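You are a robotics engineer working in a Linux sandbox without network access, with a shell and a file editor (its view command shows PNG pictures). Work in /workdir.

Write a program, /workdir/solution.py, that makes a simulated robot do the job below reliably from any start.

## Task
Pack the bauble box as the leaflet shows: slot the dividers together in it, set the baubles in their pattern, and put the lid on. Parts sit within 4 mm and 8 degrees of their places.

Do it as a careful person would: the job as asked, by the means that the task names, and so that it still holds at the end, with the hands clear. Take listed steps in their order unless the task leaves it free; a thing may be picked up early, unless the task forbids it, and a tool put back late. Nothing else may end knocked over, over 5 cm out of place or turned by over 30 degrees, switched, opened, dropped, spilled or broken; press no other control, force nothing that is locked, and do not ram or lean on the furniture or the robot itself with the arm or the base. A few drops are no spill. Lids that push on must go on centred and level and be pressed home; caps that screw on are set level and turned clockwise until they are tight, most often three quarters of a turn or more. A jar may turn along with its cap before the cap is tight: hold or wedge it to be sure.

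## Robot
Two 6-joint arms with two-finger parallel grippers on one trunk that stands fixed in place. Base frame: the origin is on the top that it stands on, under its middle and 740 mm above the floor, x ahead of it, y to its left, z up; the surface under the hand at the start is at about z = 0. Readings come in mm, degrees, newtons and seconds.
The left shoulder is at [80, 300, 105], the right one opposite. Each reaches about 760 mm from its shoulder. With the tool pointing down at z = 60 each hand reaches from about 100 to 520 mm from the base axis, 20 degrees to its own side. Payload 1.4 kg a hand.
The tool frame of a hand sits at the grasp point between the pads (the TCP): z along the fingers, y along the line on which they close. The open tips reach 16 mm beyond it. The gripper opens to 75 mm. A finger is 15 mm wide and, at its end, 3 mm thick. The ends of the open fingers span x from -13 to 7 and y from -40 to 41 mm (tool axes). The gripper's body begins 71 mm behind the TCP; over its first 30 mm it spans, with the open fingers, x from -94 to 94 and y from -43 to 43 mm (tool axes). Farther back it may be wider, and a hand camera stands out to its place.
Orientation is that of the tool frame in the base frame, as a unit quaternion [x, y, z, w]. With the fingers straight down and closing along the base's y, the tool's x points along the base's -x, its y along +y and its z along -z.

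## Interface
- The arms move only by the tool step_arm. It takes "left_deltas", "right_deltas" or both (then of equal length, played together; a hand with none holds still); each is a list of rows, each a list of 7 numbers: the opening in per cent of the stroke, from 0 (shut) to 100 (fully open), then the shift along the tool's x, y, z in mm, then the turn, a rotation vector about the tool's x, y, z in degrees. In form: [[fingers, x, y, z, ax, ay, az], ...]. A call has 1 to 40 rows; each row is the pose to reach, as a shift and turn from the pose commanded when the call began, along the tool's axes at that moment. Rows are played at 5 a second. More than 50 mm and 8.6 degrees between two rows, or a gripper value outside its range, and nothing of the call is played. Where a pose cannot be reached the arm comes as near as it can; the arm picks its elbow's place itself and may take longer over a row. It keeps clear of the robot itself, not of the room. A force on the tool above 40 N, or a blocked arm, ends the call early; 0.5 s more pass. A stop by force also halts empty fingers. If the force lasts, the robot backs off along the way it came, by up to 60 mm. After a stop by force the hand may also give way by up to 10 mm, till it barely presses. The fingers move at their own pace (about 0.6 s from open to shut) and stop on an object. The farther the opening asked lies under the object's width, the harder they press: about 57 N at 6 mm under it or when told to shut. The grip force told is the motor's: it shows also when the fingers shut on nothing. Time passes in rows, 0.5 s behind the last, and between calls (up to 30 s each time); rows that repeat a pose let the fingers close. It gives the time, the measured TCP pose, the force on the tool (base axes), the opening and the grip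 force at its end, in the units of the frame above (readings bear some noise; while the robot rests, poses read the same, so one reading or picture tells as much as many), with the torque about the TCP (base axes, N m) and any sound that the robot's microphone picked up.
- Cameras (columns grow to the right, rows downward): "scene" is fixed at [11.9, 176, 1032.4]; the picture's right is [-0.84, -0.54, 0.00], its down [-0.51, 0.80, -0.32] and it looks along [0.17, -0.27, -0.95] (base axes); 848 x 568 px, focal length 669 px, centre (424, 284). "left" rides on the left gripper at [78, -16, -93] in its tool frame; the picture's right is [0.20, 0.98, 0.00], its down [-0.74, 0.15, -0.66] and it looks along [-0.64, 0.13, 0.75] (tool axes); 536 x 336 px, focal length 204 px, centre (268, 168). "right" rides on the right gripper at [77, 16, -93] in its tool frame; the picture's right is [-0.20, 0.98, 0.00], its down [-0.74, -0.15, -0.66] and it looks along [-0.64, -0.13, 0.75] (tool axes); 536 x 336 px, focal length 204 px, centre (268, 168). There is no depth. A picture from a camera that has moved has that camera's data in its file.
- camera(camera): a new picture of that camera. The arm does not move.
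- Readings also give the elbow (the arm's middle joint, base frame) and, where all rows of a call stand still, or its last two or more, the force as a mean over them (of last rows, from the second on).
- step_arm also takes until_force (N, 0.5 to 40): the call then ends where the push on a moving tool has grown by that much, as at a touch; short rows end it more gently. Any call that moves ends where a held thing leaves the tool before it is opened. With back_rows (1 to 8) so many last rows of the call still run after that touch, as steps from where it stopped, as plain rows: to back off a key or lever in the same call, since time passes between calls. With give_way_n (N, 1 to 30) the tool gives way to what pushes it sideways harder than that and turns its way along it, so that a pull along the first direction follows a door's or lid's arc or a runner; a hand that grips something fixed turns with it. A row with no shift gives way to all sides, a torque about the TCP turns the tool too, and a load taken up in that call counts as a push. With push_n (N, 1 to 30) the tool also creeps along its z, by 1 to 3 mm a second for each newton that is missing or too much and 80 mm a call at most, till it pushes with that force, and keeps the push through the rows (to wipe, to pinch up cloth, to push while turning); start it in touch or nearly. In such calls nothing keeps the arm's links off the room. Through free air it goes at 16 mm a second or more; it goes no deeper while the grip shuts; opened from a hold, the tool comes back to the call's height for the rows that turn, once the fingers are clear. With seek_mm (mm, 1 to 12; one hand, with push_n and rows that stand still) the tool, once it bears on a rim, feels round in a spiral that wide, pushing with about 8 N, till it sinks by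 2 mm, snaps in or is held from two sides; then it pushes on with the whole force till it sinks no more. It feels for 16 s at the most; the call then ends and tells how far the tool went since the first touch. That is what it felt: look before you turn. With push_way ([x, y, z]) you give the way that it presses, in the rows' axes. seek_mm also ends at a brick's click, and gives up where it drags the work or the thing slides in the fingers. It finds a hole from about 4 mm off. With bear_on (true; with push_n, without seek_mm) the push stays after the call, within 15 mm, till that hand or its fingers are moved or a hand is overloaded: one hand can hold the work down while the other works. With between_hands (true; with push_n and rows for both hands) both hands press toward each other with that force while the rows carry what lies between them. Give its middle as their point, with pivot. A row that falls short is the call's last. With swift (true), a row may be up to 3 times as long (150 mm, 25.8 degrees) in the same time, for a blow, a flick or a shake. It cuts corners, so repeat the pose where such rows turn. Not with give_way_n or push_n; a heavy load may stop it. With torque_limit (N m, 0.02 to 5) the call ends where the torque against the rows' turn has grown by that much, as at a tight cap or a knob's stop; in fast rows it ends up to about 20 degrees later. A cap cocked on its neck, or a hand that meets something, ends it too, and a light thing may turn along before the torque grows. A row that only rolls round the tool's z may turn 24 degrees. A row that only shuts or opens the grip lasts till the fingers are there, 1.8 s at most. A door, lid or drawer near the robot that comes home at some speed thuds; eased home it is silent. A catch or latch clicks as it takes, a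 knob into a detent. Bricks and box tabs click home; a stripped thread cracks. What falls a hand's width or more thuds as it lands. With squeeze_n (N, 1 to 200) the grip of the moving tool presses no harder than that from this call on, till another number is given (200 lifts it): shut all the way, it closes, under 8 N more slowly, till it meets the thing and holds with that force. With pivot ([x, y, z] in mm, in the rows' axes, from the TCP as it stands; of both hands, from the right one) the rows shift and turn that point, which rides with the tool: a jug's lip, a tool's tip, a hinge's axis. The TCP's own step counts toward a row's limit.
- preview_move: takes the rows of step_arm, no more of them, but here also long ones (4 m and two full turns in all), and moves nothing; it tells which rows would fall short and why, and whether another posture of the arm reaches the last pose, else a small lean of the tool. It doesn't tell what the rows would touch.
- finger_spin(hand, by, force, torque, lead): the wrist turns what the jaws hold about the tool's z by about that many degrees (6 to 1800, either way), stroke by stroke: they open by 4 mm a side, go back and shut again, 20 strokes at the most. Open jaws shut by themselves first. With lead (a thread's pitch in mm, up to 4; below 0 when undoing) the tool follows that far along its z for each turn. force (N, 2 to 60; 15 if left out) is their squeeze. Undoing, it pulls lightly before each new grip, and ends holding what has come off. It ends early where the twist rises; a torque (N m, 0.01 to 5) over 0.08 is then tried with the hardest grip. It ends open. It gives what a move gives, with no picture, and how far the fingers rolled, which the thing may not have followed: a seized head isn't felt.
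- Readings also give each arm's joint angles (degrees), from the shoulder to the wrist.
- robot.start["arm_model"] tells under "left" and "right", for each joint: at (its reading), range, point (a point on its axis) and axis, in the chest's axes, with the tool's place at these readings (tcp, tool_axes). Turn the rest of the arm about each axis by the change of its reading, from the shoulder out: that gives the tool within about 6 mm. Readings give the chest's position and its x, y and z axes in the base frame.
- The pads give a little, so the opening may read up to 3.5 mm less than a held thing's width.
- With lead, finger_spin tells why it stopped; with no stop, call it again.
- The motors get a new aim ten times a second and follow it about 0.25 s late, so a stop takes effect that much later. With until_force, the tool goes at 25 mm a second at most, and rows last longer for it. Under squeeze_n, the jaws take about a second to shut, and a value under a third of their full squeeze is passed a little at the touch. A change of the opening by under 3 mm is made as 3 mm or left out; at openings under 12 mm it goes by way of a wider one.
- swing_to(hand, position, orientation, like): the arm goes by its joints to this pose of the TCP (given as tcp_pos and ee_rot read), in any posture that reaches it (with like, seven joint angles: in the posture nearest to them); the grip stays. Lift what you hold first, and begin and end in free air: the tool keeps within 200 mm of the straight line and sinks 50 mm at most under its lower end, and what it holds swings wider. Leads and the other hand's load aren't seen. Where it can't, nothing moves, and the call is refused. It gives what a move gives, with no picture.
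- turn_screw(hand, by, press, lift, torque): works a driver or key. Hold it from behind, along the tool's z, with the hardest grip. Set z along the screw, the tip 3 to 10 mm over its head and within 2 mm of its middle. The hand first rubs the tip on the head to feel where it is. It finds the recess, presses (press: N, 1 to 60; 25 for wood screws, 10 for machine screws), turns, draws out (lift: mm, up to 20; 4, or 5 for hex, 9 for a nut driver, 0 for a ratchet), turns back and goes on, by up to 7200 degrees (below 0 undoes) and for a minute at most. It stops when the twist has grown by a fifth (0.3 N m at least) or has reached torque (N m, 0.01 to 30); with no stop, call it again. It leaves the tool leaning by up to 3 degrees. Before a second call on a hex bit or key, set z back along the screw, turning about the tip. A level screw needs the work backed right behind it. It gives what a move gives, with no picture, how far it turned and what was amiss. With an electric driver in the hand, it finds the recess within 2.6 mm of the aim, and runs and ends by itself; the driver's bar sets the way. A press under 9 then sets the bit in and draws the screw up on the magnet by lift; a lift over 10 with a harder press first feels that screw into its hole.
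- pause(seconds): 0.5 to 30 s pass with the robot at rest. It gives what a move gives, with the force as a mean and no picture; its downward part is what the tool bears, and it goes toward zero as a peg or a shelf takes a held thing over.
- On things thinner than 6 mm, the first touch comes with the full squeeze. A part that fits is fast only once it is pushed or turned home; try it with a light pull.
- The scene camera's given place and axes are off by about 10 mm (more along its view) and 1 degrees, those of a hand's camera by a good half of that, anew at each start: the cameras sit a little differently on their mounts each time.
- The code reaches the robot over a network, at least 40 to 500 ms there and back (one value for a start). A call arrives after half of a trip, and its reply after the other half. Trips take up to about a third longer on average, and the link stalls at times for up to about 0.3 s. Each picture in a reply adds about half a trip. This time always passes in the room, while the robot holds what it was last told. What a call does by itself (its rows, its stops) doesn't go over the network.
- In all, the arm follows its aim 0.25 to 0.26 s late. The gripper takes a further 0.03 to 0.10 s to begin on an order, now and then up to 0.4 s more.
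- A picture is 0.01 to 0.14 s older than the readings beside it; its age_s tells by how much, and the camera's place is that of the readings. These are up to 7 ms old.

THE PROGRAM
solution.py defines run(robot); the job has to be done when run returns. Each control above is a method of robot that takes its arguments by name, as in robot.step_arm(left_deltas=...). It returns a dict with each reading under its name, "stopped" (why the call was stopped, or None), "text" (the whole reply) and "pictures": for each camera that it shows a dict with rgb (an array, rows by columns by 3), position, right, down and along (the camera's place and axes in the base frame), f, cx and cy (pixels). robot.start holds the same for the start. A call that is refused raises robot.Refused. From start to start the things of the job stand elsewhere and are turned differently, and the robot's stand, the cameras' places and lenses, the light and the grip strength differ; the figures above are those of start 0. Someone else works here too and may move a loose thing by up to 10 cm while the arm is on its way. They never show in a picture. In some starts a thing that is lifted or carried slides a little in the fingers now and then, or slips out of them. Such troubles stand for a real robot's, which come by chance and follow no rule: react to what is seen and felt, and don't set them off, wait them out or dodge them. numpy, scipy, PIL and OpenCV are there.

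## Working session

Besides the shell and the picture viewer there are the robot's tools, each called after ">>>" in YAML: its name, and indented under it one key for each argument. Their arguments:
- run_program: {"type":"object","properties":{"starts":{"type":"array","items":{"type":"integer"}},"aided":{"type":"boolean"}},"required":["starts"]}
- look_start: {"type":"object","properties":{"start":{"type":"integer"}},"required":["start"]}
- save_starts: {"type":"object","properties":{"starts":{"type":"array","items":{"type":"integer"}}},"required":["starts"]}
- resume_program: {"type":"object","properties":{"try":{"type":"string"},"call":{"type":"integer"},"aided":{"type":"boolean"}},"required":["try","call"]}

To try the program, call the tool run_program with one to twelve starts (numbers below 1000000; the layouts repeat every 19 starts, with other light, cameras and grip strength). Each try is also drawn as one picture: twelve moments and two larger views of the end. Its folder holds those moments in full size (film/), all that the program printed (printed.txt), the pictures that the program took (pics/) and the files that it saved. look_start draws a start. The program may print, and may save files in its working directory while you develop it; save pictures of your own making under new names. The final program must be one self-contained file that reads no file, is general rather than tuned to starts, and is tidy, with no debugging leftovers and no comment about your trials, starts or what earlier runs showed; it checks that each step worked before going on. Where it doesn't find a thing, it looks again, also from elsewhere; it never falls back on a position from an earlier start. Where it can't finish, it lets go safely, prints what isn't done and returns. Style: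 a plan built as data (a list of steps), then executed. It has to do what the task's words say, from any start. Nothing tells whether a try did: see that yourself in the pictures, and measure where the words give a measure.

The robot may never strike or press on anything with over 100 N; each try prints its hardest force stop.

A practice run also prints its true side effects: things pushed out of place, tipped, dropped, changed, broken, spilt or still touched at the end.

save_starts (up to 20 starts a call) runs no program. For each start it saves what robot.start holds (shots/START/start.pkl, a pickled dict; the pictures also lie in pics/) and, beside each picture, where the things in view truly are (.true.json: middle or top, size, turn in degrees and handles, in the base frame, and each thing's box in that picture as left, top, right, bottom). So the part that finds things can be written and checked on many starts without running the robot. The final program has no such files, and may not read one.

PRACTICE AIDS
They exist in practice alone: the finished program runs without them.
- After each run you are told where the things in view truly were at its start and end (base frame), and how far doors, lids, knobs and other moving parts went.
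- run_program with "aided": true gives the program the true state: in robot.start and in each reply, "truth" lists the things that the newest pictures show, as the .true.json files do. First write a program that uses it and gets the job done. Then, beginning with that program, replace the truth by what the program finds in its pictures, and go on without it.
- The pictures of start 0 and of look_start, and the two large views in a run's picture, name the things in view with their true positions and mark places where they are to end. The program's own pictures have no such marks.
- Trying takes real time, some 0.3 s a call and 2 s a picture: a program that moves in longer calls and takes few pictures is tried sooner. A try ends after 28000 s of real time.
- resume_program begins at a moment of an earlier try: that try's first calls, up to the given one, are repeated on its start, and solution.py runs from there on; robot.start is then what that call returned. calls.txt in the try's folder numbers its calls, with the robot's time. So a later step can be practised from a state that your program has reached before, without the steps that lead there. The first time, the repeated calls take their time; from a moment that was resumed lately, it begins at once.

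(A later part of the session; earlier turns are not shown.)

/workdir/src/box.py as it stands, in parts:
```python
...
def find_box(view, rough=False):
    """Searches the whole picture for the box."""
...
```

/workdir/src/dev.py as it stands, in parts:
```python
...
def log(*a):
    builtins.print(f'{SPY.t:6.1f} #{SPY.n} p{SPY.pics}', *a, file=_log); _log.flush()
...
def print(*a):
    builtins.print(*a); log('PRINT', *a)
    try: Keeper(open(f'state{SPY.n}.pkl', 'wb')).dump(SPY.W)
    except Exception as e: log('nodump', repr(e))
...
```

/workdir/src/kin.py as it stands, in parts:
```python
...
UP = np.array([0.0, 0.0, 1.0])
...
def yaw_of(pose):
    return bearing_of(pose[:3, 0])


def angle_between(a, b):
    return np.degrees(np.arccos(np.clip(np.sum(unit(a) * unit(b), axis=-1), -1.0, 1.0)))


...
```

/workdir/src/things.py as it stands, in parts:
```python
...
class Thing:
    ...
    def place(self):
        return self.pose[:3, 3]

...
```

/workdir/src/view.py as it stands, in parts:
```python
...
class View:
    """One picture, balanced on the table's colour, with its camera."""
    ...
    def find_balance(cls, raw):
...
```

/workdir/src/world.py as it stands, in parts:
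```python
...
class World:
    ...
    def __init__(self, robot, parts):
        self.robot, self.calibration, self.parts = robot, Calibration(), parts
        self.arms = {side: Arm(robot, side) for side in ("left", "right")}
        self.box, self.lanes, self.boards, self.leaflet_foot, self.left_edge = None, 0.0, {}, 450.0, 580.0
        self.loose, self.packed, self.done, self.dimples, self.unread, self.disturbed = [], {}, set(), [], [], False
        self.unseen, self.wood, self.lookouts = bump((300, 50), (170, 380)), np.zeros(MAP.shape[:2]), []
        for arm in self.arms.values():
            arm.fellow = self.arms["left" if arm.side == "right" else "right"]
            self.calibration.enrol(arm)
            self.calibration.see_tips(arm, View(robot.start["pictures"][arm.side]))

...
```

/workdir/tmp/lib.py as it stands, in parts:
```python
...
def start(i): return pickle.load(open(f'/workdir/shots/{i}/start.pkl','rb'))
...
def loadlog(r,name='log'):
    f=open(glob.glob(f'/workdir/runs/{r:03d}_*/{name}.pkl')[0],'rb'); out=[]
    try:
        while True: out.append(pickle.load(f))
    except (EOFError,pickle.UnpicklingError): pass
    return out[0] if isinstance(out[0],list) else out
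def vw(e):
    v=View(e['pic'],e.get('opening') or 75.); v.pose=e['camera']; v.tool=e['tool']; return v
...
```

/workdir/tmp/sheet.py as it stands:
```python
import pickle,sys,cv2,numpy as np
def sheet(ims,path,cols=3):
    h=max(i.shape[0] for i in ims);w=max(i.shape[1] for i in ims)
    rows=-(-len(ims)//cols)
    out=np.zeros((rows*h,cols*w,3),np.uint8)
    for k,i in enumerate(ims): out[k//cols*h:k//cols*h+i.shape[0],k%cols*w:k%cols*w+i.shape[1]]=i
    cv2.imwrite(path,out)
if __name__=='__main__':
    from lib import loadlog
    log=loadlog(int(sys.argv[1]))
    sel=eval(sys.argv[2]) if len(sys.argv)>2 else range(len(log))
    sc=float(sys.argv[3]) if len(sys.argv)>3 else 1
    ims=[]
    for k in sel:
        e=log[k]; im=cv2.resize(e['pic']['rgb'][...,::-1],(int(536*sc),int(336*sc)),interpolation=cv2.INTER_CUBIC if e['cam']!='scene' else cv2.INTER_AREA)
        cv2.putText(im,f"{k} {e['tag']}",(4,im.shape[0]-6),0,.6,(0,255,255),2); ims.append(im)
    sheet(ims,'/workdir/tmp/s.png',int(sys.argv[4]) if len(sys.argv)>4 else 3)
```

```bash
cd /workdir/tmp && python3 sheet.py 2968 "range(0,28)" 0.6 5 && cat > t100.py <<'E'
from lib import *
run=int(sys.argv[1]); log=loadlog(run)
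for k,e in enumerate(log[:int(sys.argv[2]) if len(sys.argv)>2 else 28]):
    v=vw(e); f=find_box(v,rough=True)
    B=[t for t in e['truth'] if t['name']=='bauble box']
    print(k,e['cam'],e['tag'],e['read'],None if f is None else (f.place[:3,3],round(yaw_of(f.place),1),round(angle_between(f.place[:3,2],UP),1),round(f.support,2),f.hits.sum()),[(t['centre'],t['yaw']) for t in B])
E
python3 t100.py 2968
```

```text
0 left survey/calibrate [ 33.79 -29.37  96.05  83.31  84.75  -7.72] (array([269.77,  31.56,   2.2 ]), np.float64(76.2), np.float64(0.8), np.float64(0.92), np.int64(186)) [([261.0, 35.0, 27.0], 75.0)]
1 left survey/calibrate [27.29 12.41 92.07 79.93 69.8  74.79] (array([262.83,  37.51,  -7.37]), np.float64(75.9), np.float64(1.1), np.float64(0.99), np.int64(288)) [([261.0, 35.0, 27.0], 75.0)]
2 left survey/calibrate [ 34.52 -29.35 111.78  73.16  75.01 103.82] (array([257.31,  37.94,  -2.18]), np.float64(73.7), np.float64(0.2), np.float64(0.98), np.int64(251)) [([261.0, 35.0, 27.0], 75.0)]
3 left survey/calibrate [ 78.6    6.45  95.1   75.56 110.1  -92.2 ] (array([260.55,  34.68,  -0.34]), np.float64(73.7), np.float64(0.8), np.float64(1.0), np.int64(300)) [([261.0, 35.0, 27.0], 75.0)]
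4 right survey/calibrate [ 52.56 -18.39  87.82  82.07  84.43  38.46] None [([261.0, 35.0, 27.0], 75.0)]
5 right survey/calibrate [  66.45    1.3    68.77   84.82  102.48 -106.64] None [([261.0, 35.0, 27.0], 75.0)]
6 right survey/calibrate [  76.3   -10.88   98.15   68.66  104.34 -102.1 ] None [([261.0, 35.0, 27.0], 75.0)]
7 right survey/calibrate [ 44.3   23.08  50.87  80.15  63.   -79.3 ] None [([261.0, 35.0, 27.0], 75.0)]
8 right survey/calibrate [36.12 21.33 70.33 84.42 67.4  35.83] None [([261.0, 35.0, 27.0], 75.0)]
9 right survey/calibrate [ 60.77 -40.38 103.94  85.53 107.18  -8.93] None [([261.0, 35.0, 27.0], 75.0)]
10 right survey/calibrate [ 34.5  -10.36  96.14  71.37  61.54 -83.79] (array([272.27,  51.31,   8.56]), np.float64(75.7), np.float64(4.2), np.float64(0.99), np.int64(191)) [([261.0, 35.0, 27.0], 75.0)]
11 right survey/calibrate [ 82.99  18.05  77.45  78.29 109.6  -98.11] None [([261.0, 35.0, 27.0], 75.0)]
12 right survey/calibrate [111.6  -28.05 108.71  73.41 128.94  26.41] None [([261.0, 35.0, 27.0], 75.0)]
13 right survey/calibrate [ 41.86 -10.77 124.37  39.28  74.33 101.45] None [([261.0, 35.0, 27.0], 75.0)]
14 right survey/calibrate [ 37.55   3.43  71.48  76.07  78.03 109.25] None [([261.0, 35.0, 27.0], 75.0)]
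15 right survey/calibrate [ 45.24 -17.68  98.42  71.35  76.02 104.44] None [([261.0, 35.0, 27.0], 75.0)]
16 right survey/calibrate [ 46.02 -16.48  88.87  79.61  76.11 105.12] None [([261.0, 35.0, 27.0], 75.0)]
17 right survey/calibrate [  69.82    1.07   70.53   81.18  104.46 -105.17] None [([261.0, 35.0, 27.0], 75.0)]
18 right survey/calibrate [ 79.83  -9.45  98.24  64.82 106.31 -99.97] None [([261.0, 35.0, 27.0], 75.0)]
19 right survey/calibrate [ 45.9   20.38  54.04  75.78  64.2  -79.2 ] None [([261.0, 35.0, 27.0], 75.0)]
20 right survey/calibrate [37.83 19.18 72.86 80.05 68.1  36.54] None [([261.0, 35.0, 27.0], 75.0)]
21 right survey/calibrate [ 36.27 -35.49  97.79  84.4   88.78  -4.03] None [([261.0, 35.0, 27.0], 75.0)]
22 right survey/calibrate [65.86  3.06 72.31 82.63 98.52 23.86] None [([261.0, 35.0, 27.0], 75.0)]
23 right survey/calibrate [ 83.91 -31.91 104.46  70.65 103.91  55.61] None [([261.0, 35.0, 27.0], 75.0)]
24 right survey/calibrate [ 72.63  -1.57  86.13  77.02 106.88 111.53] None [([261.0, 35.0, 27.0], 75.0)]
25 right survey/calibrate [ 37.47   3.15  71.99  75.26  78.08 108.67] None [([261.0, 35.0, 27.0], 75.0)]
26 right survey/calibrate [39.35 11.03 78.07 83.39 70.21 99.45] None [([261.0, 35.0, 27.0], 75.0)]
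27 right survey/calibrate [ 43.72  -6.68  80.89  77.38  77.41 107.52] None [([261.0, 35.0, 27.0], 75.0)]
```

View /workdir/tmp/s.png

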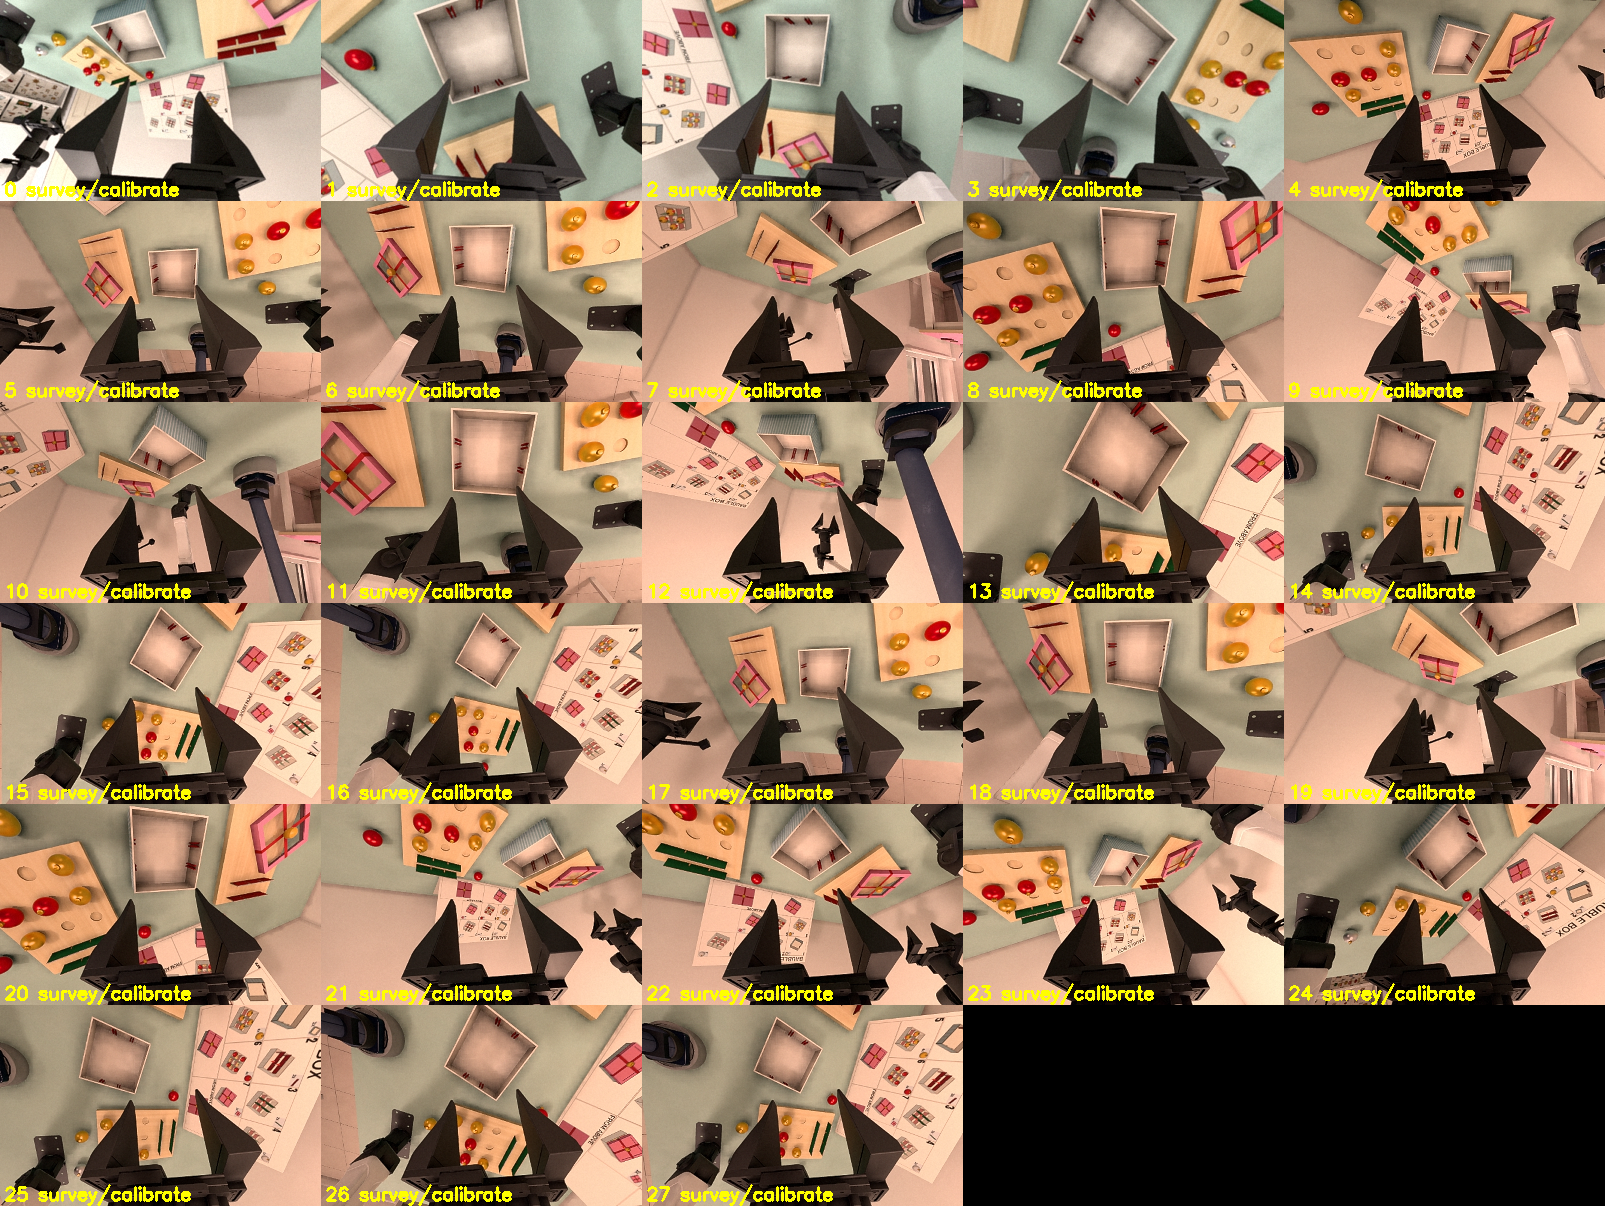

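```bash
cd /workdir/tmp && cat ../src/view.py
```

```text
# Pictures and their colours.

CELL = 3.0
MAP = np.stack(np.meshgrid(np.arange(-30.0, 650.0, CELL), np.arange(-650.0, 750.0, CELL), indexing="ij"), axis=2)


def ramp(value, low, high):
    return np.clip((value - low) / (high - low), 0.0, 1.0)


def picture_pose(picture):
    axes = np.column_stack([picture["right"], picture["down"], picture["along"]])
    return frame(Rotation.from_matrix(axes).as_matrix(), picture["position"])


class View:
    """One picture, balanced on the table's colour, with its camera."""

    TABLE = np.array([0.87, 1.0, 0.93])

    def __init__(self, picture, opening=75.0):
        raw = np.asarray(picture["rgb"], np.float32)
        self.pose, self.opening = picture_pose(picture), opening
        self.f = float(picture["f"])
        self.centre = np.array([picture["cx"] - 0.5, picture["cy"] - 0.5])
        self.height, self.width = raw.shape[:2]
        self.rgb = raw * self.find_balance(raw).astype(np.float32)
        self.soft = cv2.GaussianBlur(self.rgb, (0, 0), 0.7)
        r, g, b = np.moveaxis(self.soft + 6.0, 2, 0)
        self.warm, self.blue, self.top = np.log(r / g), np.log(b / g), self.soft.max(axis=2)
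        self.table = (np.hypot(self.warm + 0.135, self.blue + 0.07) < 0.075) & (self.top > 45)
        self.level = float(np.percentile(g[self.table], 70)) if self.table.sum() > 500 else 180.0
        self.grey, self.rosy = self.rgb @ np.float32([0.4, 0.5, 0.1]), self.rgb @ np.float32([0.5, -1.0, 0.5])
        self.maps = {}

    def shade(self, name):
        """How much each pixel looks like the named colour, from 0 to 1."""
        if name not in self.maps:
            warm, blue, light = self.warm, self.blue, self.top / self.level
            self.maps[name] = {
                "red": lambda: ramp(warm, 0.55, 0.95) * ramp(blue, -0.9, -0.6),
                "green": lambda: ramp(-warm, 0.25, 0.45) * ramp(-blue, 0.15, 0.35),
                "gold": lambda: ramp(-blue, 0.6, 0.9) * ramp(-warm, -0.9, -0.65) * ramp(warm, -0.25, -0.1),
                "silver": lambda: ramp(light, 0.36, 0.48) * ramp(blue, -0.085, -0.045) * ramp(warm, -0.115, -0.075)
                * ramp(-warm, -0.14, -0.08) * ramp(-blue, -0.16, -0.1),
                "wood": lambda: ramp(warm, 0.0, 0.05) * ramp(-warm, -0.35, -0.25) * ramp(-blue, 0.14, 0.2)
                * ramp(blue, -0.65, -0.5),
                "pink": lambda: ramp(warm, 0.2, 0.32) * ramp(-warm, -1.0, -0.8) * ramp(blue, 0.02, 0.1),
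                "pale": lambda: ramp(light, 0.55, 0.8) * ramp(blue, -0.26, -0.18) * ramp(warm, -0.11, -0.04)
                * ramp(-warm, -0.3, -0.2),
                "plain": lambda: ramp(light, 0.25, 0.4) * ramp(blue, -0.24, -0.17) * ramp(warm, -0.09, -0.03)
                * ramp(-warm, -0.3, -0.2),
                "black": lambda: ramp(-light, -0.5, -0.38) * ramp(-np.hypot(warm, blue), -0.55, -0.4),
            }[name]().astype(np.float32)
        return self.maps[name]

    @classmethod
    def find_balance(cls, raw):
        small = cv2.resize(raw, None, fx=0.25, fy=0.25, interpolation=cv2.INTER_AREA).reshape(-1, 3)
        small = small[(small[:, 1] > 80) & (small.max(axis=1) < 245)] + 1.0
        tint = np.log(small[:, [0, 2]] / small[:, [1]])
        tint = tint[(tint[:, 0] < -0.03) & (tint[:, 0] + tint[:, 1] < -0.17) & (tint[:, 1] > -0.4)]
        if len(tint) < 100:
            return np.ones(3)
        mode = np.median(tint, axis=0)
        for reach in (0.1, 0.06, 0.04):
            near = np.linalg.norm(tint - mode, axis=1) < reach
            mode = tint[near].mean(axis=0) if near.any() else mode
        return cls.TABLE / np.exp([mode[0], 0.0, mode[1]])

    def pixels(self, points):
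        """Pixels of points given in the camera's frame."""
        points = np.asarray(points, float)
        return self.centre + self.f * points[..., :2] / np.maximum(points[..., 2:], 0.01)

    def rays(self, pixels):
        flat = (np.asarray(pixels, float) - self.centre) / self.f
        rays = np.concatenate([flat, np.ones_like(flat[..., :1])], axis=-1)
        return rays / np.linalg.norm(rays, axis=-1, keepdims=True)

    def inside(self, pixels, border=2.0):
        return ((pixels[..., 0] > border) & (pixels[..., 0] < self.width - 1 - border)
                & (pixels[..., 1] > border) & (pixels[..., 1] < self.height - 1 - border))

    def project(self, points):
        """Pixels of points given in the base frame."""
        return self.pixels(apply(inverse(self.pose), points))

    def covered(self):
        """Where the hand hides the view."""
        if "covered" not in self.maps:
            rows, columns = np.indices(self.top.shape) - self.centre[::-1, None, None]
            hand = (rows > -62) & (np.abs(columns) < 62 + 1.2 * self.opening + 0.85 * rows)
            _, labels = cv2.connectedComponents(np.uint8(hand & (self.shade("black") > 0.5)))
            rooted = np.isin(labels, labels[-3:, 150:-150]) & (labels > 0)
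            self.maps["covered"] = cv2.dilate(rooted.astype(np.float32), np.ones((5, 5), np.uint8))
        return self.maps["covered"]

    def hide(self, points):
        """Counts what lies behind a convex thing, or a stack of them, given by its corners, as hidden too."""
        for corners in np.reshape(points, (-1,) + points.shape[-2:]):
            outline = cv2.convexHull(np.int32(np.clip(self.project(corners), -2000, 2000)))
            cv2.polylines(cv2.fillConvexPoly(self.covered(), outline, 1.0), [outline], True, 1.0, 5)

    def clear(self, pixels):
        return self.inside(pixels) & (sample(self.covered(), pixels) < 0.5)

    def from_above(self, image, z):
        """An image laid out on the level plane at height z, on the cells of MAP, and where it is in sight."""
        seen = apply(inverse(self.pose), np.concatenate([MAP, np.full(MAP.shape[:2] + (1,), z)], axis=2))
        pixels = self.pixels(seen)
        steep = self.pose[2, 3] - z > 0.42 * np.linalg.norm(seen, axis=2)
        sight = (seen[..., 2] > 20) & steep & self.clear(pixels)
        return sample(image, pixels) * sight, sight.astype(np.float32)

    def on_plane(self, pixels, z):
        rays = self.rays(pixels) @ self.pose[:3, :3].T
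        return self.pose[:3, 3] + rays * (z - self.pose[2, 3]) / np.minimum(rays[..., 2:], -0.02)


def sample(image, pixels):
    """Bilinear samples of an image at an array of pixels."""
    flat = np.asarray(pixels, np.float32).reshape(-1, 2)
    padded = np.zeros((-(-max(len(flat), 1) // 512) * 512, 2), np.float32)
    padded[:len(flat)] = flat
    out = cv2.remap(image, padded.reshape(-1, 512, 2), None, cv2.INTER_LINEAR, borderMode=cv2.BORDER_REPLICATE)
    return out.reshape((-1,) + image.shape[2:])[:len(flat)].reshape(np.shape(pixels)[:-1] + image.shape[2:])
```

```bash
cd /workdir/tmp && cat > t101.py <<'E'
from lib import *
def modes(raw):
    small=cv2.resize(raw.astype(np.float32),None,fx=.25,fy=.25,interpolation=cv2.INTER_AREA).reshape(-1,3)
    small=small[(small[:,1]>80)&(small.max(1)<245)]+1
    return np.log(small[:,[0,2]]/small[:,[1]])
for d in sorted(glob.glob('/workdir/runs/2[2579][0-9][0-9]_l')):
    run=int(d.split('/')[-1][:4]); log=loadlog(run); out=[]
    for cam in ('left','right'):
        g=np.array([np.log(View.TABLE/View.find_balance(np.float32(e['pic']['rgb'])))[[0,2]] for e in log if e['cam']==cam])
        if not len(g): continue
        m=np.median(g,0); dev=np.linalg.norm(g-m,axis=1)
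        out.append(f"{cam} {m} dev50 {np.median(dev):.3f} 90 {np.percentile(dev,90):.3f} max {dev.max():.2f}")
    print(run,*out)
E
python3 t101.py
```

```text
2219 left [-0.11 -0.1 ] dev50 0.006 90 0.016 max 0.02 right [-0.11 -0.12] dev50 0.005 90 0.012 max 0.02
2220 left [-0.13 -0.11] dev50 0.005 90 0.018 max 0.15 right [-0.1  -0.12] dev50 0.006 90 0.011 max 0.13
2225 left [-0.09 -0.1 ] dev50 0.004 90 0.009 max 0.17 right [-0.15 -0.06] dev50 0.003 90 0.006 max 0.01
2227 left [-0.14 -0.1 ] dev50 0.004 90 0.015 max 0.17 right [-0.12 -0.08] dev50 0.003 90 0.008 max 0.01
2229 left [-0.11 -0.12] dev50 0.005 90 0.015 max 0.05 right [-0.1 -0.1] dev50 0.005 90 0.008 max 0.16
2231 left [-0.12 -0.11] dev50 0.008 90 0.012 max 0.02 right [-0.09 -0.13] dev50 0.004 90 0.009 max 0.01
2232 left [-0.11 -0.09] dev50 0.005 90 0.011 max 0.19 right [-0.13 -0.08] dev50 0.004 90 0.006 max 0.01Traceback (most recent call last):
  File "/workdir/tmp/t101.py", line 7, in <module>
    run=int(d.split('/')[-1][:4]); log=loadlog(run); out=[]
                                       ~~~~~~~^^^^^
  File "/workdir/tmp/lib.py", line 13, in loadlog
    return out[0] if isinstance(out[0],list) else out
                                ~~~^^^
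IndexError: list index out of range
```

>>> save_starts:
  starts: [1000,1001,1002,1003,1004,1005,1006,1007,1008,1009,1010,1011,1012,1013,1014,1015,1016,1017,1018,1019]

```text
shots/1000: start.pkl, pics/000_scene.true.json, pics/000_right.true.json, pics/000_left.true.json
shots/1001: start.pkl, pics/000_scene.true.json, pics/000_right.true.json, pics/000_left.true.json
shots/1002: start.pkl, pics/000_scene.true.json, pics/000_right.true.json, pics/000_left.true.json
shots/1003: start.pkl, pics/000_scene.true.json, pics/000_right.true.json, pics/000_left.true.json
shots/1004: start.pkl, pics/000_scene.true.json, pics/000_right.true.json, pics/000_left.true.json
shots/1005: start.pkl, pics/000_scene.true.json, pics/000_right.true.json, pics/000_left.true.json
shots/1006: start.pkl, pics/000_scene.true.json, pics/000_right.true.json, pics/000_left.true.json
shots/1007: start.pkl, pics/000_scene.true.json, pics/000_right.true.json, pics/000_left.true.json
shots/1008: start.pkl, pics/000_scene.true.json, pics/000_right.true.json, pics/000_left.true.json
shots/1009: start.pkl, pics/000_scene.true.json, pics/000_right.true.json, pics/000_left.true.json
shots/1010: start.pkl, pics/000_scene.true.json, pics/000_right.true.json, pics/000_left.true.json
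shots/1011: start.pkl, pics/000_scene.true.json, pics/000_right.true.json, pics/000_left.true.json
shots/1012: start.pkl, pics/000_scene.true.json, pics/000_right.true.json, pics/000_left.true.json
shots/1013: start.pkl, pics/000_scene.true.json, pics/000_right.true.json, pics/000_left.true.json
shots/1014: start.pkl, pics/000_scene.true.json, pics/000_right.true.json, pics/000_left.true.json
shots/1015: start.pkl, pics/000_scene.true.json, pics/000_right.true.json, pics/000_left.true.json
shots/1016: start.pkl, pics/000_scene.true.json, pics/000_right.true.json, pics/000_left.true.json
shots/1017: start.pkl, pics/000_scene.true.json, pics/000_right.true.json, pics/000_left.true.json
shots/1018: start.pkl, pics/000_scene.true.json, pics/000_right.true.json, pics/000_left.true.json
shots/1019: start.pkl, pics/000_scene.true.json, pics/000_right.true.json, pics/000_left.true.json
```

>>> save_starts:
  starts: [1020,1021,1022,1023,1024,1025,1026,1027,1028,1029,1030,1031,1032,1033,1034,1035,1036,1037,1038,1039]

```text
shots/1020: start.pkl, pics/000_scene.true.json, pics/000_right.true.json, pics/000_left.true.json
shots/1021: start.pkl, pics/000_scene.true.json, pics/000_right.true.json, pics/000_left.true.json
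shots/1022: start.pkl, pics/000_scene.true.json, pics/000_right.true.json, pics/000_left.true.json
shots/1023: start.pkl, pics/000_scene.true.json, pics/000_right.true.json, pics/000_left.true.json
shots/1024: start.pkl, pics/000_scene.true.json, pics/000_right.true.json, pics/000_left.true.json
shots/1025: start.pkl, pics/000_scene.true.json, pics/000_right.true.json, pics/000_left.true.json
shots/1026: start.pkl, pics/000_scene.true.json, pics/000_right.true.json, pics/000_left.true.json
shots/1027: start.pkl, pics/000_scene.true.json, pics/000_right.true.json, pics/000_left.true.json
shots/1028: start.pkl, pics/000_scene.true.json, pics/000_right.true.json, pics/000_left.true.json
shots/1029: start.pkl, pics/000_scene.true.json, pics/000_right.true.json, pics/000_left.true.json
shots/1030: start.pkl, pics/000_scene.true.json, pics/000_right.true.json, pics/000_left.true.json
shots/1031: start.pkl, pics/000_scene.true.json, pics/000_right.true.json, pics/000_left.true.json
shots/1032: start.pkl, pics/000_scene.true.json, pics/000_right.true.json, pics/000_left.true.json
shots/1033: start.pkl, pics/000_scene.true.json, pics/000_right.true.json, pics/000_left.true.json
shots/1034: start.pkl, pics/000_scene.true.json, pics/000_right.true.json, pics/000_left.true.json
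shots/1035: start.pkl, pics/000_scene.true.json, pics/000_right.true.json, pics/000_left.true.json
shots/1036: start.pkl, pics/000_scene.true.json, pics/000_right.true.json, pics/000_left.true.json
shots/1037: start.pkl, pics/000_scene.true.json, pics/000_right.true.json, pics/000_left.true.json
shots/1038: start.pkl, pics/000_scene.true.json, pics/000_right.true.json, pics/000_left.true.json
shots/1039: start.pkl, pics/000_scene.true.json, pics/000_right.true.json, pics/000_left.true.json
```

>>> save_starts:
  starts: [1040,1041,1042,1043,1044,1045,1046,1047,1048,1049,1050,1051,1052,1053,1054,1055,1056,1057,1058,1059]

```text
shots/1040: start.pkl, pics/000_scene.true.json, pics/000_right.true.json, pics/000_left.true.json
shots/1041: start.pkl, pics/000_scene.true.json, pics/000_right.true.json, pics/000_left.true.json
shots/1042: start.pkl, pics/000_scene.true.json, pics/000_right.true.json, pics/000_left.true.json
shots/1043: start.pkl, pics/000_scene.true.json, pics/000_right.true.json, pics/000_left.true.json
shots/1044: start.pkl, pics/000_scene.true.json, pics/000_right.true.json, pics/000_left.true.json
shots/1045: start.pkl, pics/000_scene.true.json, pics/000_right.true.json, pics/000_left.true.json
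shots/1046: start.pkl, pics/000_scene.true.json, pics/000_right.true.json, pics/000_left.true.json
shots/1047: start.pkl, pics/000_scene.true.json, pics/000_right.true.json, pics/000_left.true.json
shots/1048: start.pkl, pics/000_scene.true.json, pics/000_right.true.json, pics/000_left.true.json
shots/1049: start.pkl, pics/000_scene.true.json, pics/000_right.true.json, pics/000_left.true.json
shots/1050: start.pkl, pics/000_scene.true.json, pics/000_right.true.json, pics/000_left.true.json
shots/1051: start.pkl, pics/000_scene.true.json, pics/000_right.true.json, pics/000_left.true.json
shots/1052: start.pkl, pics/000_scene.true.json, pics/000_right.true.json, pics/000_left.true.json
shots/1053: start.pkl, pics/000_scene.true.json, pics/000_right.true.json, pics/000_left.true.json
shots/1054: start.pkl, pics/000_scene.true.json, pics/000_right.true.json, pics/000_left.true.json
shots/1055: start.pkl, pics/000_scene.true.json, pics/000_right.true.json, pics/000_left.true.json
shots/1056: start.pkl, pics/000_scene.true.json, pics/000_right.true.json, pics/000_left.true.json
shots/1057: start.pkl, pics/000_scene.true.json, pics/000_right.true.json, pics/000_left.true.json
shots/1058: start.pkl, pics/000_scene.true.json, pics/000_right.true.json, pics/000_left.true.json
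shots/1059: start.pkl, pics/000_scene.true.json, pics/000_right.true.json, pics/000_left.true.json
```

>>> save_starts:
  starts: [1060,1061,1062,1063,1064,1065,1066,1067,1068,1069,1070,1071,1072,1073,1074,1075,1076,1077,1078,1079]

```text
shots/1060: start.pkl, pics/000_scene.true.json, pics/000_right.true.json, pics/000_left.true.json
shots/1061: start.pkl, pics/000_scene.true.json, pics/000_right.true.json, pics/000_left.true.json
shots/1062: start.pkl, pics/000_scene.true.json, pics/000_right.true.json, pics/000_left.true.json
shots/1063: start.pkl, pics/000_scene.true.json, pics/000_right.true.json, pics/000_left.true.json
shots/1064: start.pkl, pics/000_scene.true.json, pics/000_right.true.json, pics/000_left.true.json
shots/1065: start.pkl, pics/000_scene.true.json, pics/000_right.true.json, pics/000_left.true.json
shots/1066: start.pkl, pics/000_scene.true.json, pics/000_right.true.json, pics/000_left.true.json
shots/1067: start.pkl, pics/000_scene.true.json, pics/000_right.true.json, pics/000_left.true.json
shots/1068: start.pkl, pics/000_scene.true.json, pics/000_right.true.json, pics/000_left.true.json
shots/1069: start.pkl, pics/000_scene.true.json, pics/000_right.true.json, pics/000_left.true.json
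shots/1070: start.pkl, pics/000_scene.true.json, pics/000_right.true.json, pics/000_left.true.json
shots/1071: start.pkl, pics/000_scene.true.json, pics/000_right.true.json, pics/000_left.true.json
shots/1072: start.pkl, pics/000_scene.true.json, pics/000_right.true.json, pics/000_left.true.json
shots/1073: start.pkl, pics/000_scene.true.json, pics/000_right.true.json, pics/000_left.true.json
shots/1074: start.pkl, pics/000_scene.true.json, pics/000_right.true.json, pics/000_left.true.json
shots/1075: start.pkl, pics/000_scene.true.json, pics/000_right.true.json, pics/000_left.true.json
shots/1076: start.pkl, pics/000_scene.true.json, pics/000_right.true.json, pics/000_left.true.json
shots/1077: start.pkl, pics/000_scene.true.json, pics/000_right.true.json, pics/000_left.true.json
shots/1078: start.pkl, pics/000_scene.true.json, pics/000_right.true.json, pics/000_left.true.json
shots/1079: start.pkl, pics/000_scene.true.json, pics/000_right.true.json, pics/000_left.true.json
```

>>> save_starts:
  starts: [1080,1081,1082,1083,1084,1085,1086,1087,1088,1089,1090,1091,1092,1093,1094,1095,1096,1097,1098,1099]

```text
shots/1080: start.pkl, pics/000_scene.true.json, pics/000_right.true.json, pics/000_left.true.json
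shots/1081: start.pkl, pics/000_scene.true.json, pics/000_right.true.json, pics/000_left.true.json
shots/1082: start.pkl, pics/000_scene.true.json, pics/000_right.true.json, pics/000_left.true.json
shots/1083: start.pkl, pics/000_scene.true.json, pics/000_right.true.json, pics/000_left.true.json
shots/1084: start.pkl, pics/000_scene.true.json, pics/000_right.true.json, pics/000_left.true.json
shots/1085: start.pkl, pics/000_scene.true.json, pics/000_right.true.json, pics/000_left.true.json
shots/1086: start.pkl, pics/000_scene.true.json, pics/000_right.true.json, pics/000_left.true.json
shots/1087: start.pkl, pics/000_scene.true.json, pics/000_right.true.json, pics/000_left.true.json
shots/1088: start.pkl, pics/000_scene.true.json, pics/000_right.true.json, pics/000_left.true.json
shots/1089: start.pkl, pics/000_scene.true.json, pics/000_right.true.json, pics/000_left.true.json
shots/1090: start.pkl, pics/000_scene.true.json, pics/000_right.true.json, pics/000_left.true.json
shots/1091: start.pkl, pics/000_scene.true.json, pics/000_right.true.json, pics/000_left.true.json
shots/1092: start.pkl, pics/000_scene.true.json, pics/000_right.true.json, pics/000_left.true.json
shots/1093: start.pkl, pics/000_scene.true.json, pics/000_right.true.json, pics/000_left.true.json
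shots/1094: start.pkl, pics/000_scene.true.json, pics/000_right.true.json, pics/000_left.true.json
shots/1095: start.pkl, pics/000_scene.true.json, pics/000_right.true.json, pics/000_left.true.json
shots/1096: start.pkl, pics/000_scene.true.json, pics/000_right.true.json, pics/000_left.true.json
shots/1097: start.pkl, pics/000_scene.true.json, pics/000_right.true.json, pics/000_left.true.json
shots/1098: start.pkl, pics/000_scene.true.json, pics/000_right.true.json, pics/000_left.true.json
shots/1099: start.pkl, pics/000_scene.true.json, pics/000_right.true.json, pics/000_left.true.json
```

```bash
cd /workdir/tmp && df -h /workdir | tail -1; ls -la ../runs/022_start33/ | head; sed -i 's/run=int(d.split(.\/.)\[-1\]\[:4\]); log=loadlog(run); out=\[\]/run=int(d.split("\/")[-1][:4]); out=[]\n    if os.path.getsize(d+"\/log.pkl")<1e5: continue\n    log=loadlog(run)/' t101.py && sed -i 's/2\[2579\]/2[79]/' t101.py && python3 t101.py
```

```text
/dev/vda        252G  9.8G   72G  13% /
total 6176
drwxr-xr-x  4 agent agent    4096 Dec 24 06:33 .
drwxr-xr-x 77 agent agent    4096 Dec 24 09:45 ..
-rw-r--r--  1 agent agent     102 Jan  1  1970 calls.txt
-rw-r--r--  1 agent agent    1011 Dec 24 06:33 dev.txt
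drwxr-xr-x  2 agent agent    4096 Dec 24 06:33 film
-rw-r--r--  1 agent agent 1010489 Jan  1  1970 film.png
-rw-r--r--  1 agent agent       0 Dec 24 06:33 log.pkl
-rw-r--r--  1 agent agent   11101 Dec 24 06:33 moves.pkl
drwxr-xr-x  2 agent agent    4096 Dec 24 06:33 pics
2738 left [-0.12 -0.1 ] dev50 0.006 90 0.010 max 0.02 right [-0.08 -0.12] dev50 0.005 90 0.009 max 0.01
2739 left [-0.13 -0.09] dev50 0.005 90 0.009 max 0.16 right [-0.15 -0.1 ] dev50 0.003 90 0.004 max 0.01
2740 left [-0.13 -0.07] dev50 0.004 90 0.009 max 0.17 right [-0.12 -0.1 ] dev50 0.003 90 0.008 max 0.01
2741 left [-0.1  -0.13] dev50 0.005 90 0.010 max 0.02 right [-0.13 -0.11] dev50 0.005 90 0.010 max 0.13
2742 left [-0.12 -0.09] dev50 0.005 90 0.011 max 0.18 right [-0.12 -0.09] dev50 0.003 90 0.007 max 0.01
2743 left [-0.13 -0.09] dev50 0.005 90 0.011 max 0.02 right [-0.14 -0.09] dev50 0.005 90 0.010 max 0.16
2744 left [-0.16 -0.06] dev50 0.006 90 0.013 max 0.18 right [-0.14 -0.08] dev50 0.004 90 0.008 max 0.01
2745 left [-0.12 -0.1 ] dev50 0.003 90 0.009 max 0.02 right [-0.11 -0.13] dev50 0.005 90 0.008 max 0.15
2746 left [-0.13 -0.1 ] dev50 0.005 90 0.017 max 0.18 right [-0.14 -0.09] dev50 0.008 90 0.011 max 0.02
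2747 left [-0.1  -0.09] dev50 0.004 90 0.008 max 0.02 right [-0.17 -0.06] dev50 0.005 90 0.011 max 0.17
2748 left [-0.14 -0.07] dev50 0.004 90 0.010 max 0.02 right [-0.15 -0.06] dev50 0.005 90 0.009 max 0.15
2749 left [-0.16 -0.07] dev50 0.005 90 0.009 max 0.03 right [-0.17 -0.05] dev50 0.005 90 0.009 max 0.01
2950 left [-0.11 -0.1 ] dev50 0.005 90 0.008 max 0.01 right [-0.1  -0.09] dev50 0.004 90 0.006 max 0.01
2951 left [-0.18 -0.05] dev50 0.005 90 0.014 max 0.18 right [-0.1 -0.1] dev50 0.005 90 0.015 max 0.02
2952 left [-0.12 -0.1 ] dev50 0.006 90 0.011 max 0.14 right [-0.13 -0.1 ] dev50 0.002 90 0.004 max 0.00
2953 left [-0.13 -0.1 ] dev50 0.004 90 0.011 max 0.02 right [-0.13 -0.11] dev50 0.005 90 0.010 max 0.14
2954 left [-0.13 -0.1 ] dev50 0.005 90 0.011 max 0.17 right [-0.13 -0.1 ] dev50 0.005 90 0.009 max 0.01
2955 left [-0.08 -0.12] dev50 0.005 90 0.009 max 0.08 right [-0.12 -0.08] dev50 0.005 90 0.007 max 0.01
2956 left [-0.12 -0.09] dev50 0.006 90 0.014 max 0.02 right [-0.09 -0.09] dev50 0.004 90 0.009 max 0.01
2961 left [-0.12 -0.1 ] dev50 0.005 90 0.011 max 0.19 right [-0.11 -0.12] dev50 0.003 90 0.005 max 0.01
2963 left [-0.12 -0.09] dev50 0.006 90 0.012 max 0.17 right [-0.13 -0.06] dev50 0.004 90 0.007 max 0.01
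2964 left [-0.13 -0.12] dev50 0.005 90 0.011 max 0.03 right [-0.11 -0.1 ] dev50 0.006 90 0.009 max 0.01
2968 left [-0.08 -0.11] dev50 0.002 90 0.003 max 0.00 right [-0.14 -0.07] dev50 0.000 90 0.000 max 0.00
2973 left [-0.15 -0.07] dev50 0.005 90 0.010 max 0.16 right [-0.14 -0.08] dev50 0.005 90 0.008 max 0.01
```

```bash
cd /workdir/tmp && cat > t102.py <<'E'
from lib import *
ims=[]
for s in range(1000,1100):
    p=start(s)['pictures']
    for c in ('left','right'):
        im=cv2.resize(p[c]['rgb'][...,::-1],(120,75),interpolation=cv2.INTER_AREA); cv2.putText(im,f'{s%1000}{c[0]}',(2,72),0,.4,(0,255,255),1); ims.append(im)
sheet(ims,'s.png',14)
E
python3 t102.py
```

```text
(no output)
```

View /workdir/tmp/s.png

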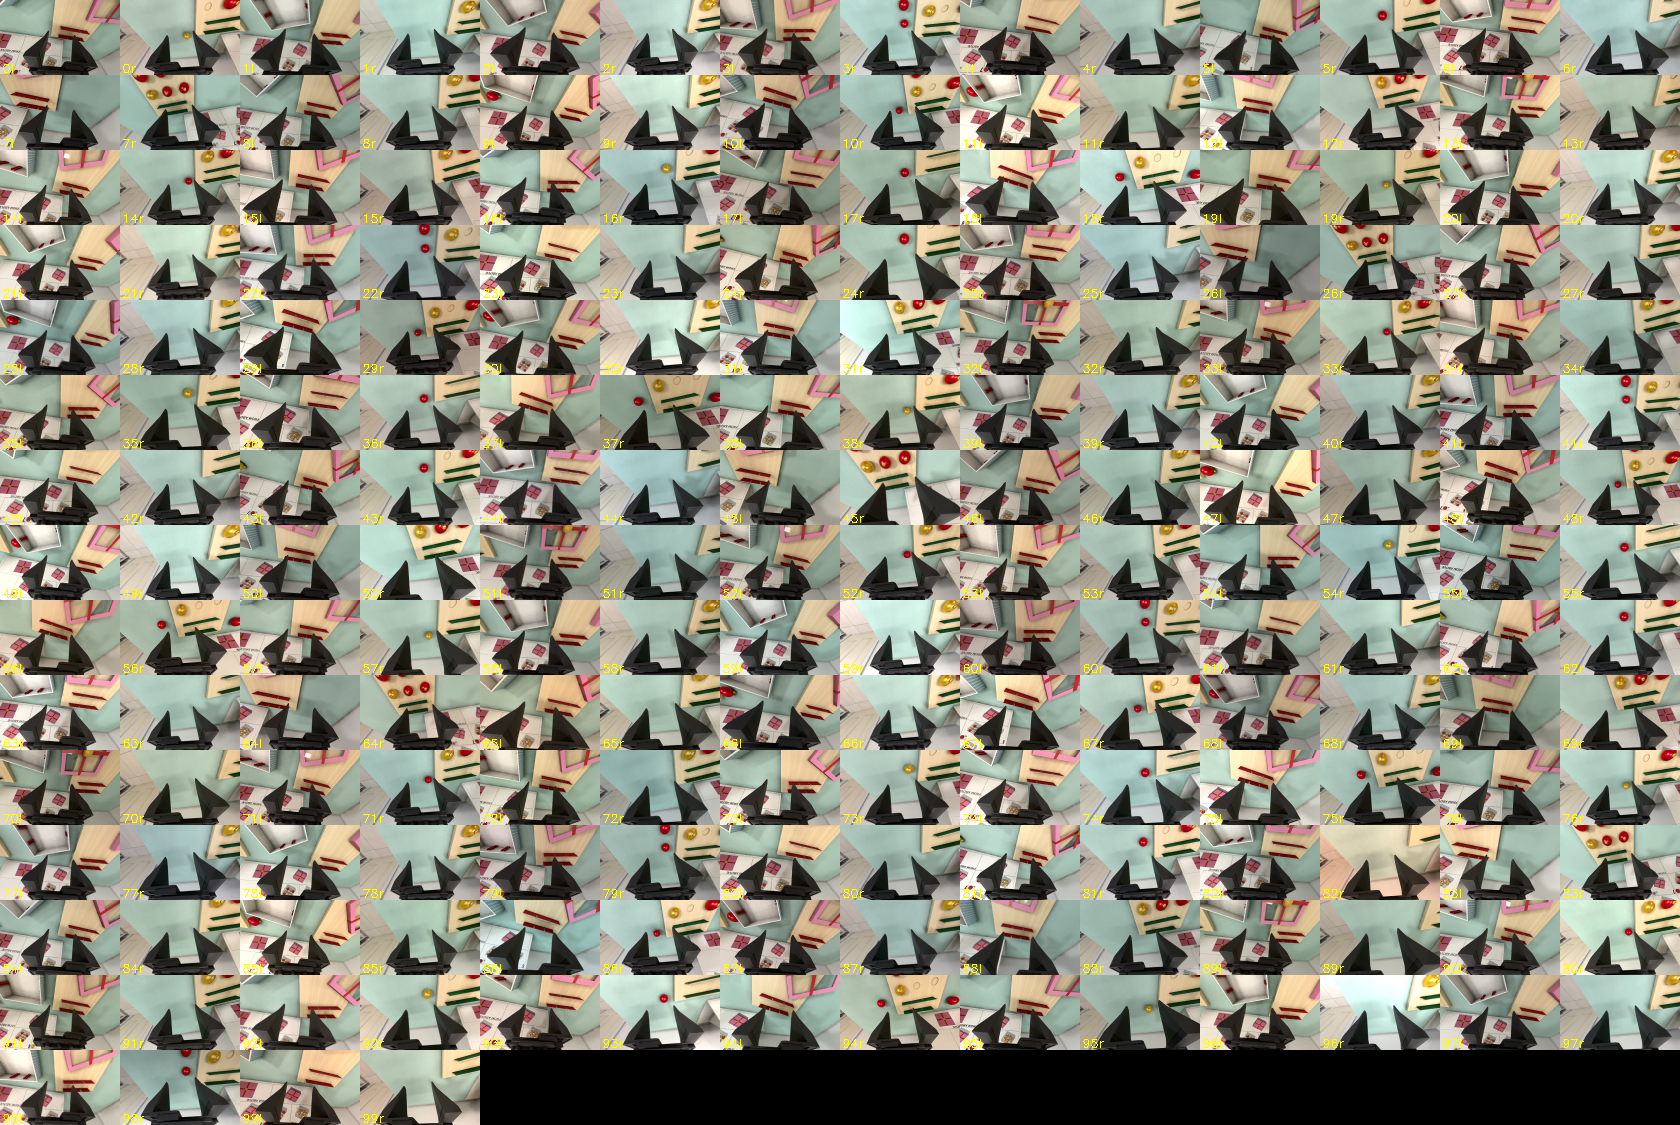

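```bash
cd /workdir/tmp && grep -n "View(" ../src/*.py | grep -v "^../src/exp\|probe" && grep -n "def look" -A16 ../src/arm.py && cat ../src/tips.py && cat > t103.py <<'E'
from lib import *
R=[]
for s in range(1000,1100):
    p=start(s)['pictures']
    for c in ('left','right'):
        raw=np.float32(p[c]['rgb']); g=raw[...,1]
        lap=cv2.Laplacian(g,cv2.CV_32F); flat=cv2.GaussianBlur(np.abs(cv2.Laplacian(cv2.GaussianBlur(g,(0,0),2),cv2.CV_32F)),(0,0),3)<0.3
        noise=np.std((g-cv2.GaussianBlur(g,(0,0),2.5))[flat&(g>90)&(g<240)])
        gr=lambda im:np.hypot(cv2.Sobel(im,cv2.CV_32F,1,0),cv2.Sobel(im,cv2.CV_32F,0,1))
        a,b=gr(g),gr(cv2.GaussianBlur(g,(0,0),1.5)); m=(b>np.percentile(b,99))&(b>=cv2.dilate(b,np.ones((1,3)))); 
        r=np.median(a[m]/b[m]); sig=1.5/np.sqrt(max(r*r-1,1e-3))
        R.append((s,c=='right',noise,sig,np.percentile(g,85),(raw.max(2)>=254).mean(),np.percentile(g,5),p[c]['f']))
R=np.array(R)
for k,n in ((2,'noise'),(3,'blur'),(4,'bright'),(5,'clip'),(6,'black'),(7,'f')):
    o=R[np.argsort(R[:,k])]; print(n,np.percentile(R[:,k],[5,50,95]),'low',[(int(x[0]),'lr'[int(x[1])],round(x[k],2)) for x in o[:4]],'high',[(int(x[0]),'lr'[int(x[1])],round(x[k],2)) for x in o[-7:]])
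for run in (2950,2951,2968):
    log=loadlog(run)
    for c in ('left','right'): print(run,c,np.int32([vw(e).level for e in log if e['cam']==c][:30]))
E
python3 t103.py | sed 's/np.float64//g'
```

```text
../src/arm.py:234:        view = View(self.robot.camera(camera=self.side)["pictures"][self.side], self.opening)
../src/world.py:33:            self.calibration.see_tips(arm, View(robot.start["pictures"][arm.side]))
233:    def look(self):
234-        view = View(self.robot.camera(camera=self.side)["pictures"][self.side], self.opening)
235-        view.pose, view.tool, view.arm, view.state = self.pose @ self.mount, self.pose, self, (self.read, self.slack)
236-        view.other_joints = self.fellow.joints
237-        return view
238-
239-
240-def strides(poses):
241-    """The turn and the shift from each pose to the next."""
242-    return np.linalg.norm(np.reshape([offset_from(a, b) for a, b in zip(poses, poses[1:])], (-1, 2, 3)), axis=2)
243-
244-
245-def shares(count, ease):
246-    """Parts of a way for so many rows; eased, one more row slows down at the end."""
247-    if not ease:
248-        return np.arange(1, count + 1) / count
249-    return np.r_[np.arange(1, count) / count, 1.0 - 0.25 / count, 1.0]


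# Calibrating the arms and their cameras.


def find_tip(view, guess):
    """Pixel of the end of the dark finger that lies near the guess, or None."""
    x0, y0 = int(guess[0]) - 45, int(guess[1]) - 45
    patch = cv2.resize(view.grey[y0:y0 + 90, x0:x0 + 90], None, fx=4, fy=4, interpolation=cv2.INTER_CUBIC)
    black = cv2.resize(view.shade("black")[y0:y0 + 90, x0:x0 + 90], None, fx=4, fy=4) > 0.5
    count, labels, stats, _ = cv2.connectedComponentsWithStats(black.astype(np.uint8))
    rooted = [k for k in range(1, count) if stats[k, 1] + stats[k, 3] == len(labels) and stats[k, 1] > 8]
    if not rooted:
        return None
    finger = labels == max(rooted, key=lambda k: stats[k, 3])
    row = int(np.argmax(finger.any(axis=1)))
    column = int(np.mean(np.nonzero(finger[row])[0]))
    if row < 20 or row > 325 or not 30 < column < 330:
        return None
    near = patch[row - 20:row + 28, column - 28:column + 28]
    behind, dark = near[:8], np.percentile(near[-12:], 10)
    if behind.std() > 0.06 * view.level or behind.mean() < dark + 0.35 * view.level:
        return None
    inside = near < (behind.mean() + dark) / 2
    top = int(np.argmax(inside.any(axis=1)))
    across = np.nonzero(inside[min(top + 6, len(inside) - 1)])[0]
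    if not 6 <= len(across) <= 36:
        return None
    return np.array([x0 + (column - 28 + across.mean() + 0.5) / 4 - 0.5, y0 + (row - 20 + top) / 4 - 0.5])
noise [0.88 1.31 2.35] low [(1043, 'r', (0.8)), (1026, 'l', (0.81)), (1066, 'r', (0.83)), (1001, 'r', (0.84))] high [(1025, 'l', (2.49)), (1059, 'l', (2.49)), (1093, 'l', (2.52)), (1018, 'l', (2.55)), (1018, 'r', (2.56)), (1053, 'l', (2.56)), (1002, 'r', (2.58))]
blur [0.68 0.84 1.11] low [(1055, 'l', (0.66)), (1041, 'l', (0.66)), (1002, 'r', (0.66)), (1070, 'l', (0.67))] high [(1038, 'r', (1.16)), (1098, 'l', (1.16)), (1088, 'l', (1.17)), (1022, 'l', (1.18)), (1022, 'r', (1.19)), (1051, 'l', (1.22)), (1028, 'l', (1.23))]
bright [175.95 199.   231.  ] low [(1037, 'r', (163.0)), (1026, 'l', (164.0)), (1069, 'l', (164.0)), (1029, 'r', (165.0))] high [(1093, 'r', (234.0)), (1030, 'r', (235.0)), (1090, 'r', (236.0)), (1011, 'l', (238.0)), (1059, 'r', (242.0)), (1031, 'r', (249.0)), (1096, 'r', (255.0))]
clip [0.   0.   0.08] low [(1001, 'l', (0.0)), (1002, 'l', (0.0)), (1003, 'l', (0.0)), (1004, 'r', (0.0))] high [(1049, 'l', (0.1)), (1075, 'l', (0.1)), (1031, 'r', (0.11)), (1085, 'l', (0.13)), (1047, 'l', (0.17)), (1011, 'l', (0.21)), (1096, 'r', (0.32))]
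black [16.  24.5 35. ] low [(1004, 'l', (14.0)), (1010, 'l', (14.0)), (1029, 'r', (14.0)), (1055, 'l', (14.0))] high [(1097, 'r', (36.0)), (1063, 'r', (36.0)), (1049, 'r', (37.0)), (1093, 'r', (37.0)), (1096, 'r', (37.0)), (1030, 'r', (40.0)), (1059, 'r', (41.0))]
f [204.5 204.5 204.5] low [(1000, 'l', (204.5)), (1000, 'r', (204.5)), (1001, 'l', (204.5)), (1001, 'r', (204.5))] high [(1096, 'r', (204.5)), (1097, 'l', (204.5)), (1097, 'r', (204.5)), (1098, 'l', (204.5)), (1098, 'r', (204.5)), (1099, 'l', (204.5)), (1099, 'r', (204.5))]
2950 left [186 178 195 195 211 178 165 163 175 167 190 173 168 159 173 170 172 191 199 172 187 162 173 206 175 177 172 174 201 205]
2950 right [206 169 177 168 165 194 174 182 191 183 202 180 170 182 172 180 199 187 186 212 189 184 211 206 202 211 211 192 216 207]
2951 left [203 196 210 224 184 204 191 181 212 186 170 171 183 174 178 186 187 171 173 173 160 193 191 172 207 225 221 200 163 183]
2951 right [185 217 217 180 179 202 180 181 212 178 176 203 176 210 192]
2968 left [205 191 193 195]
2968 right [180 180 180 180 180 180 180 180 180 180 180 180 180 180 180 180 180 180 180 180 180 180 180 180 180 180 180 180 180 180]
```

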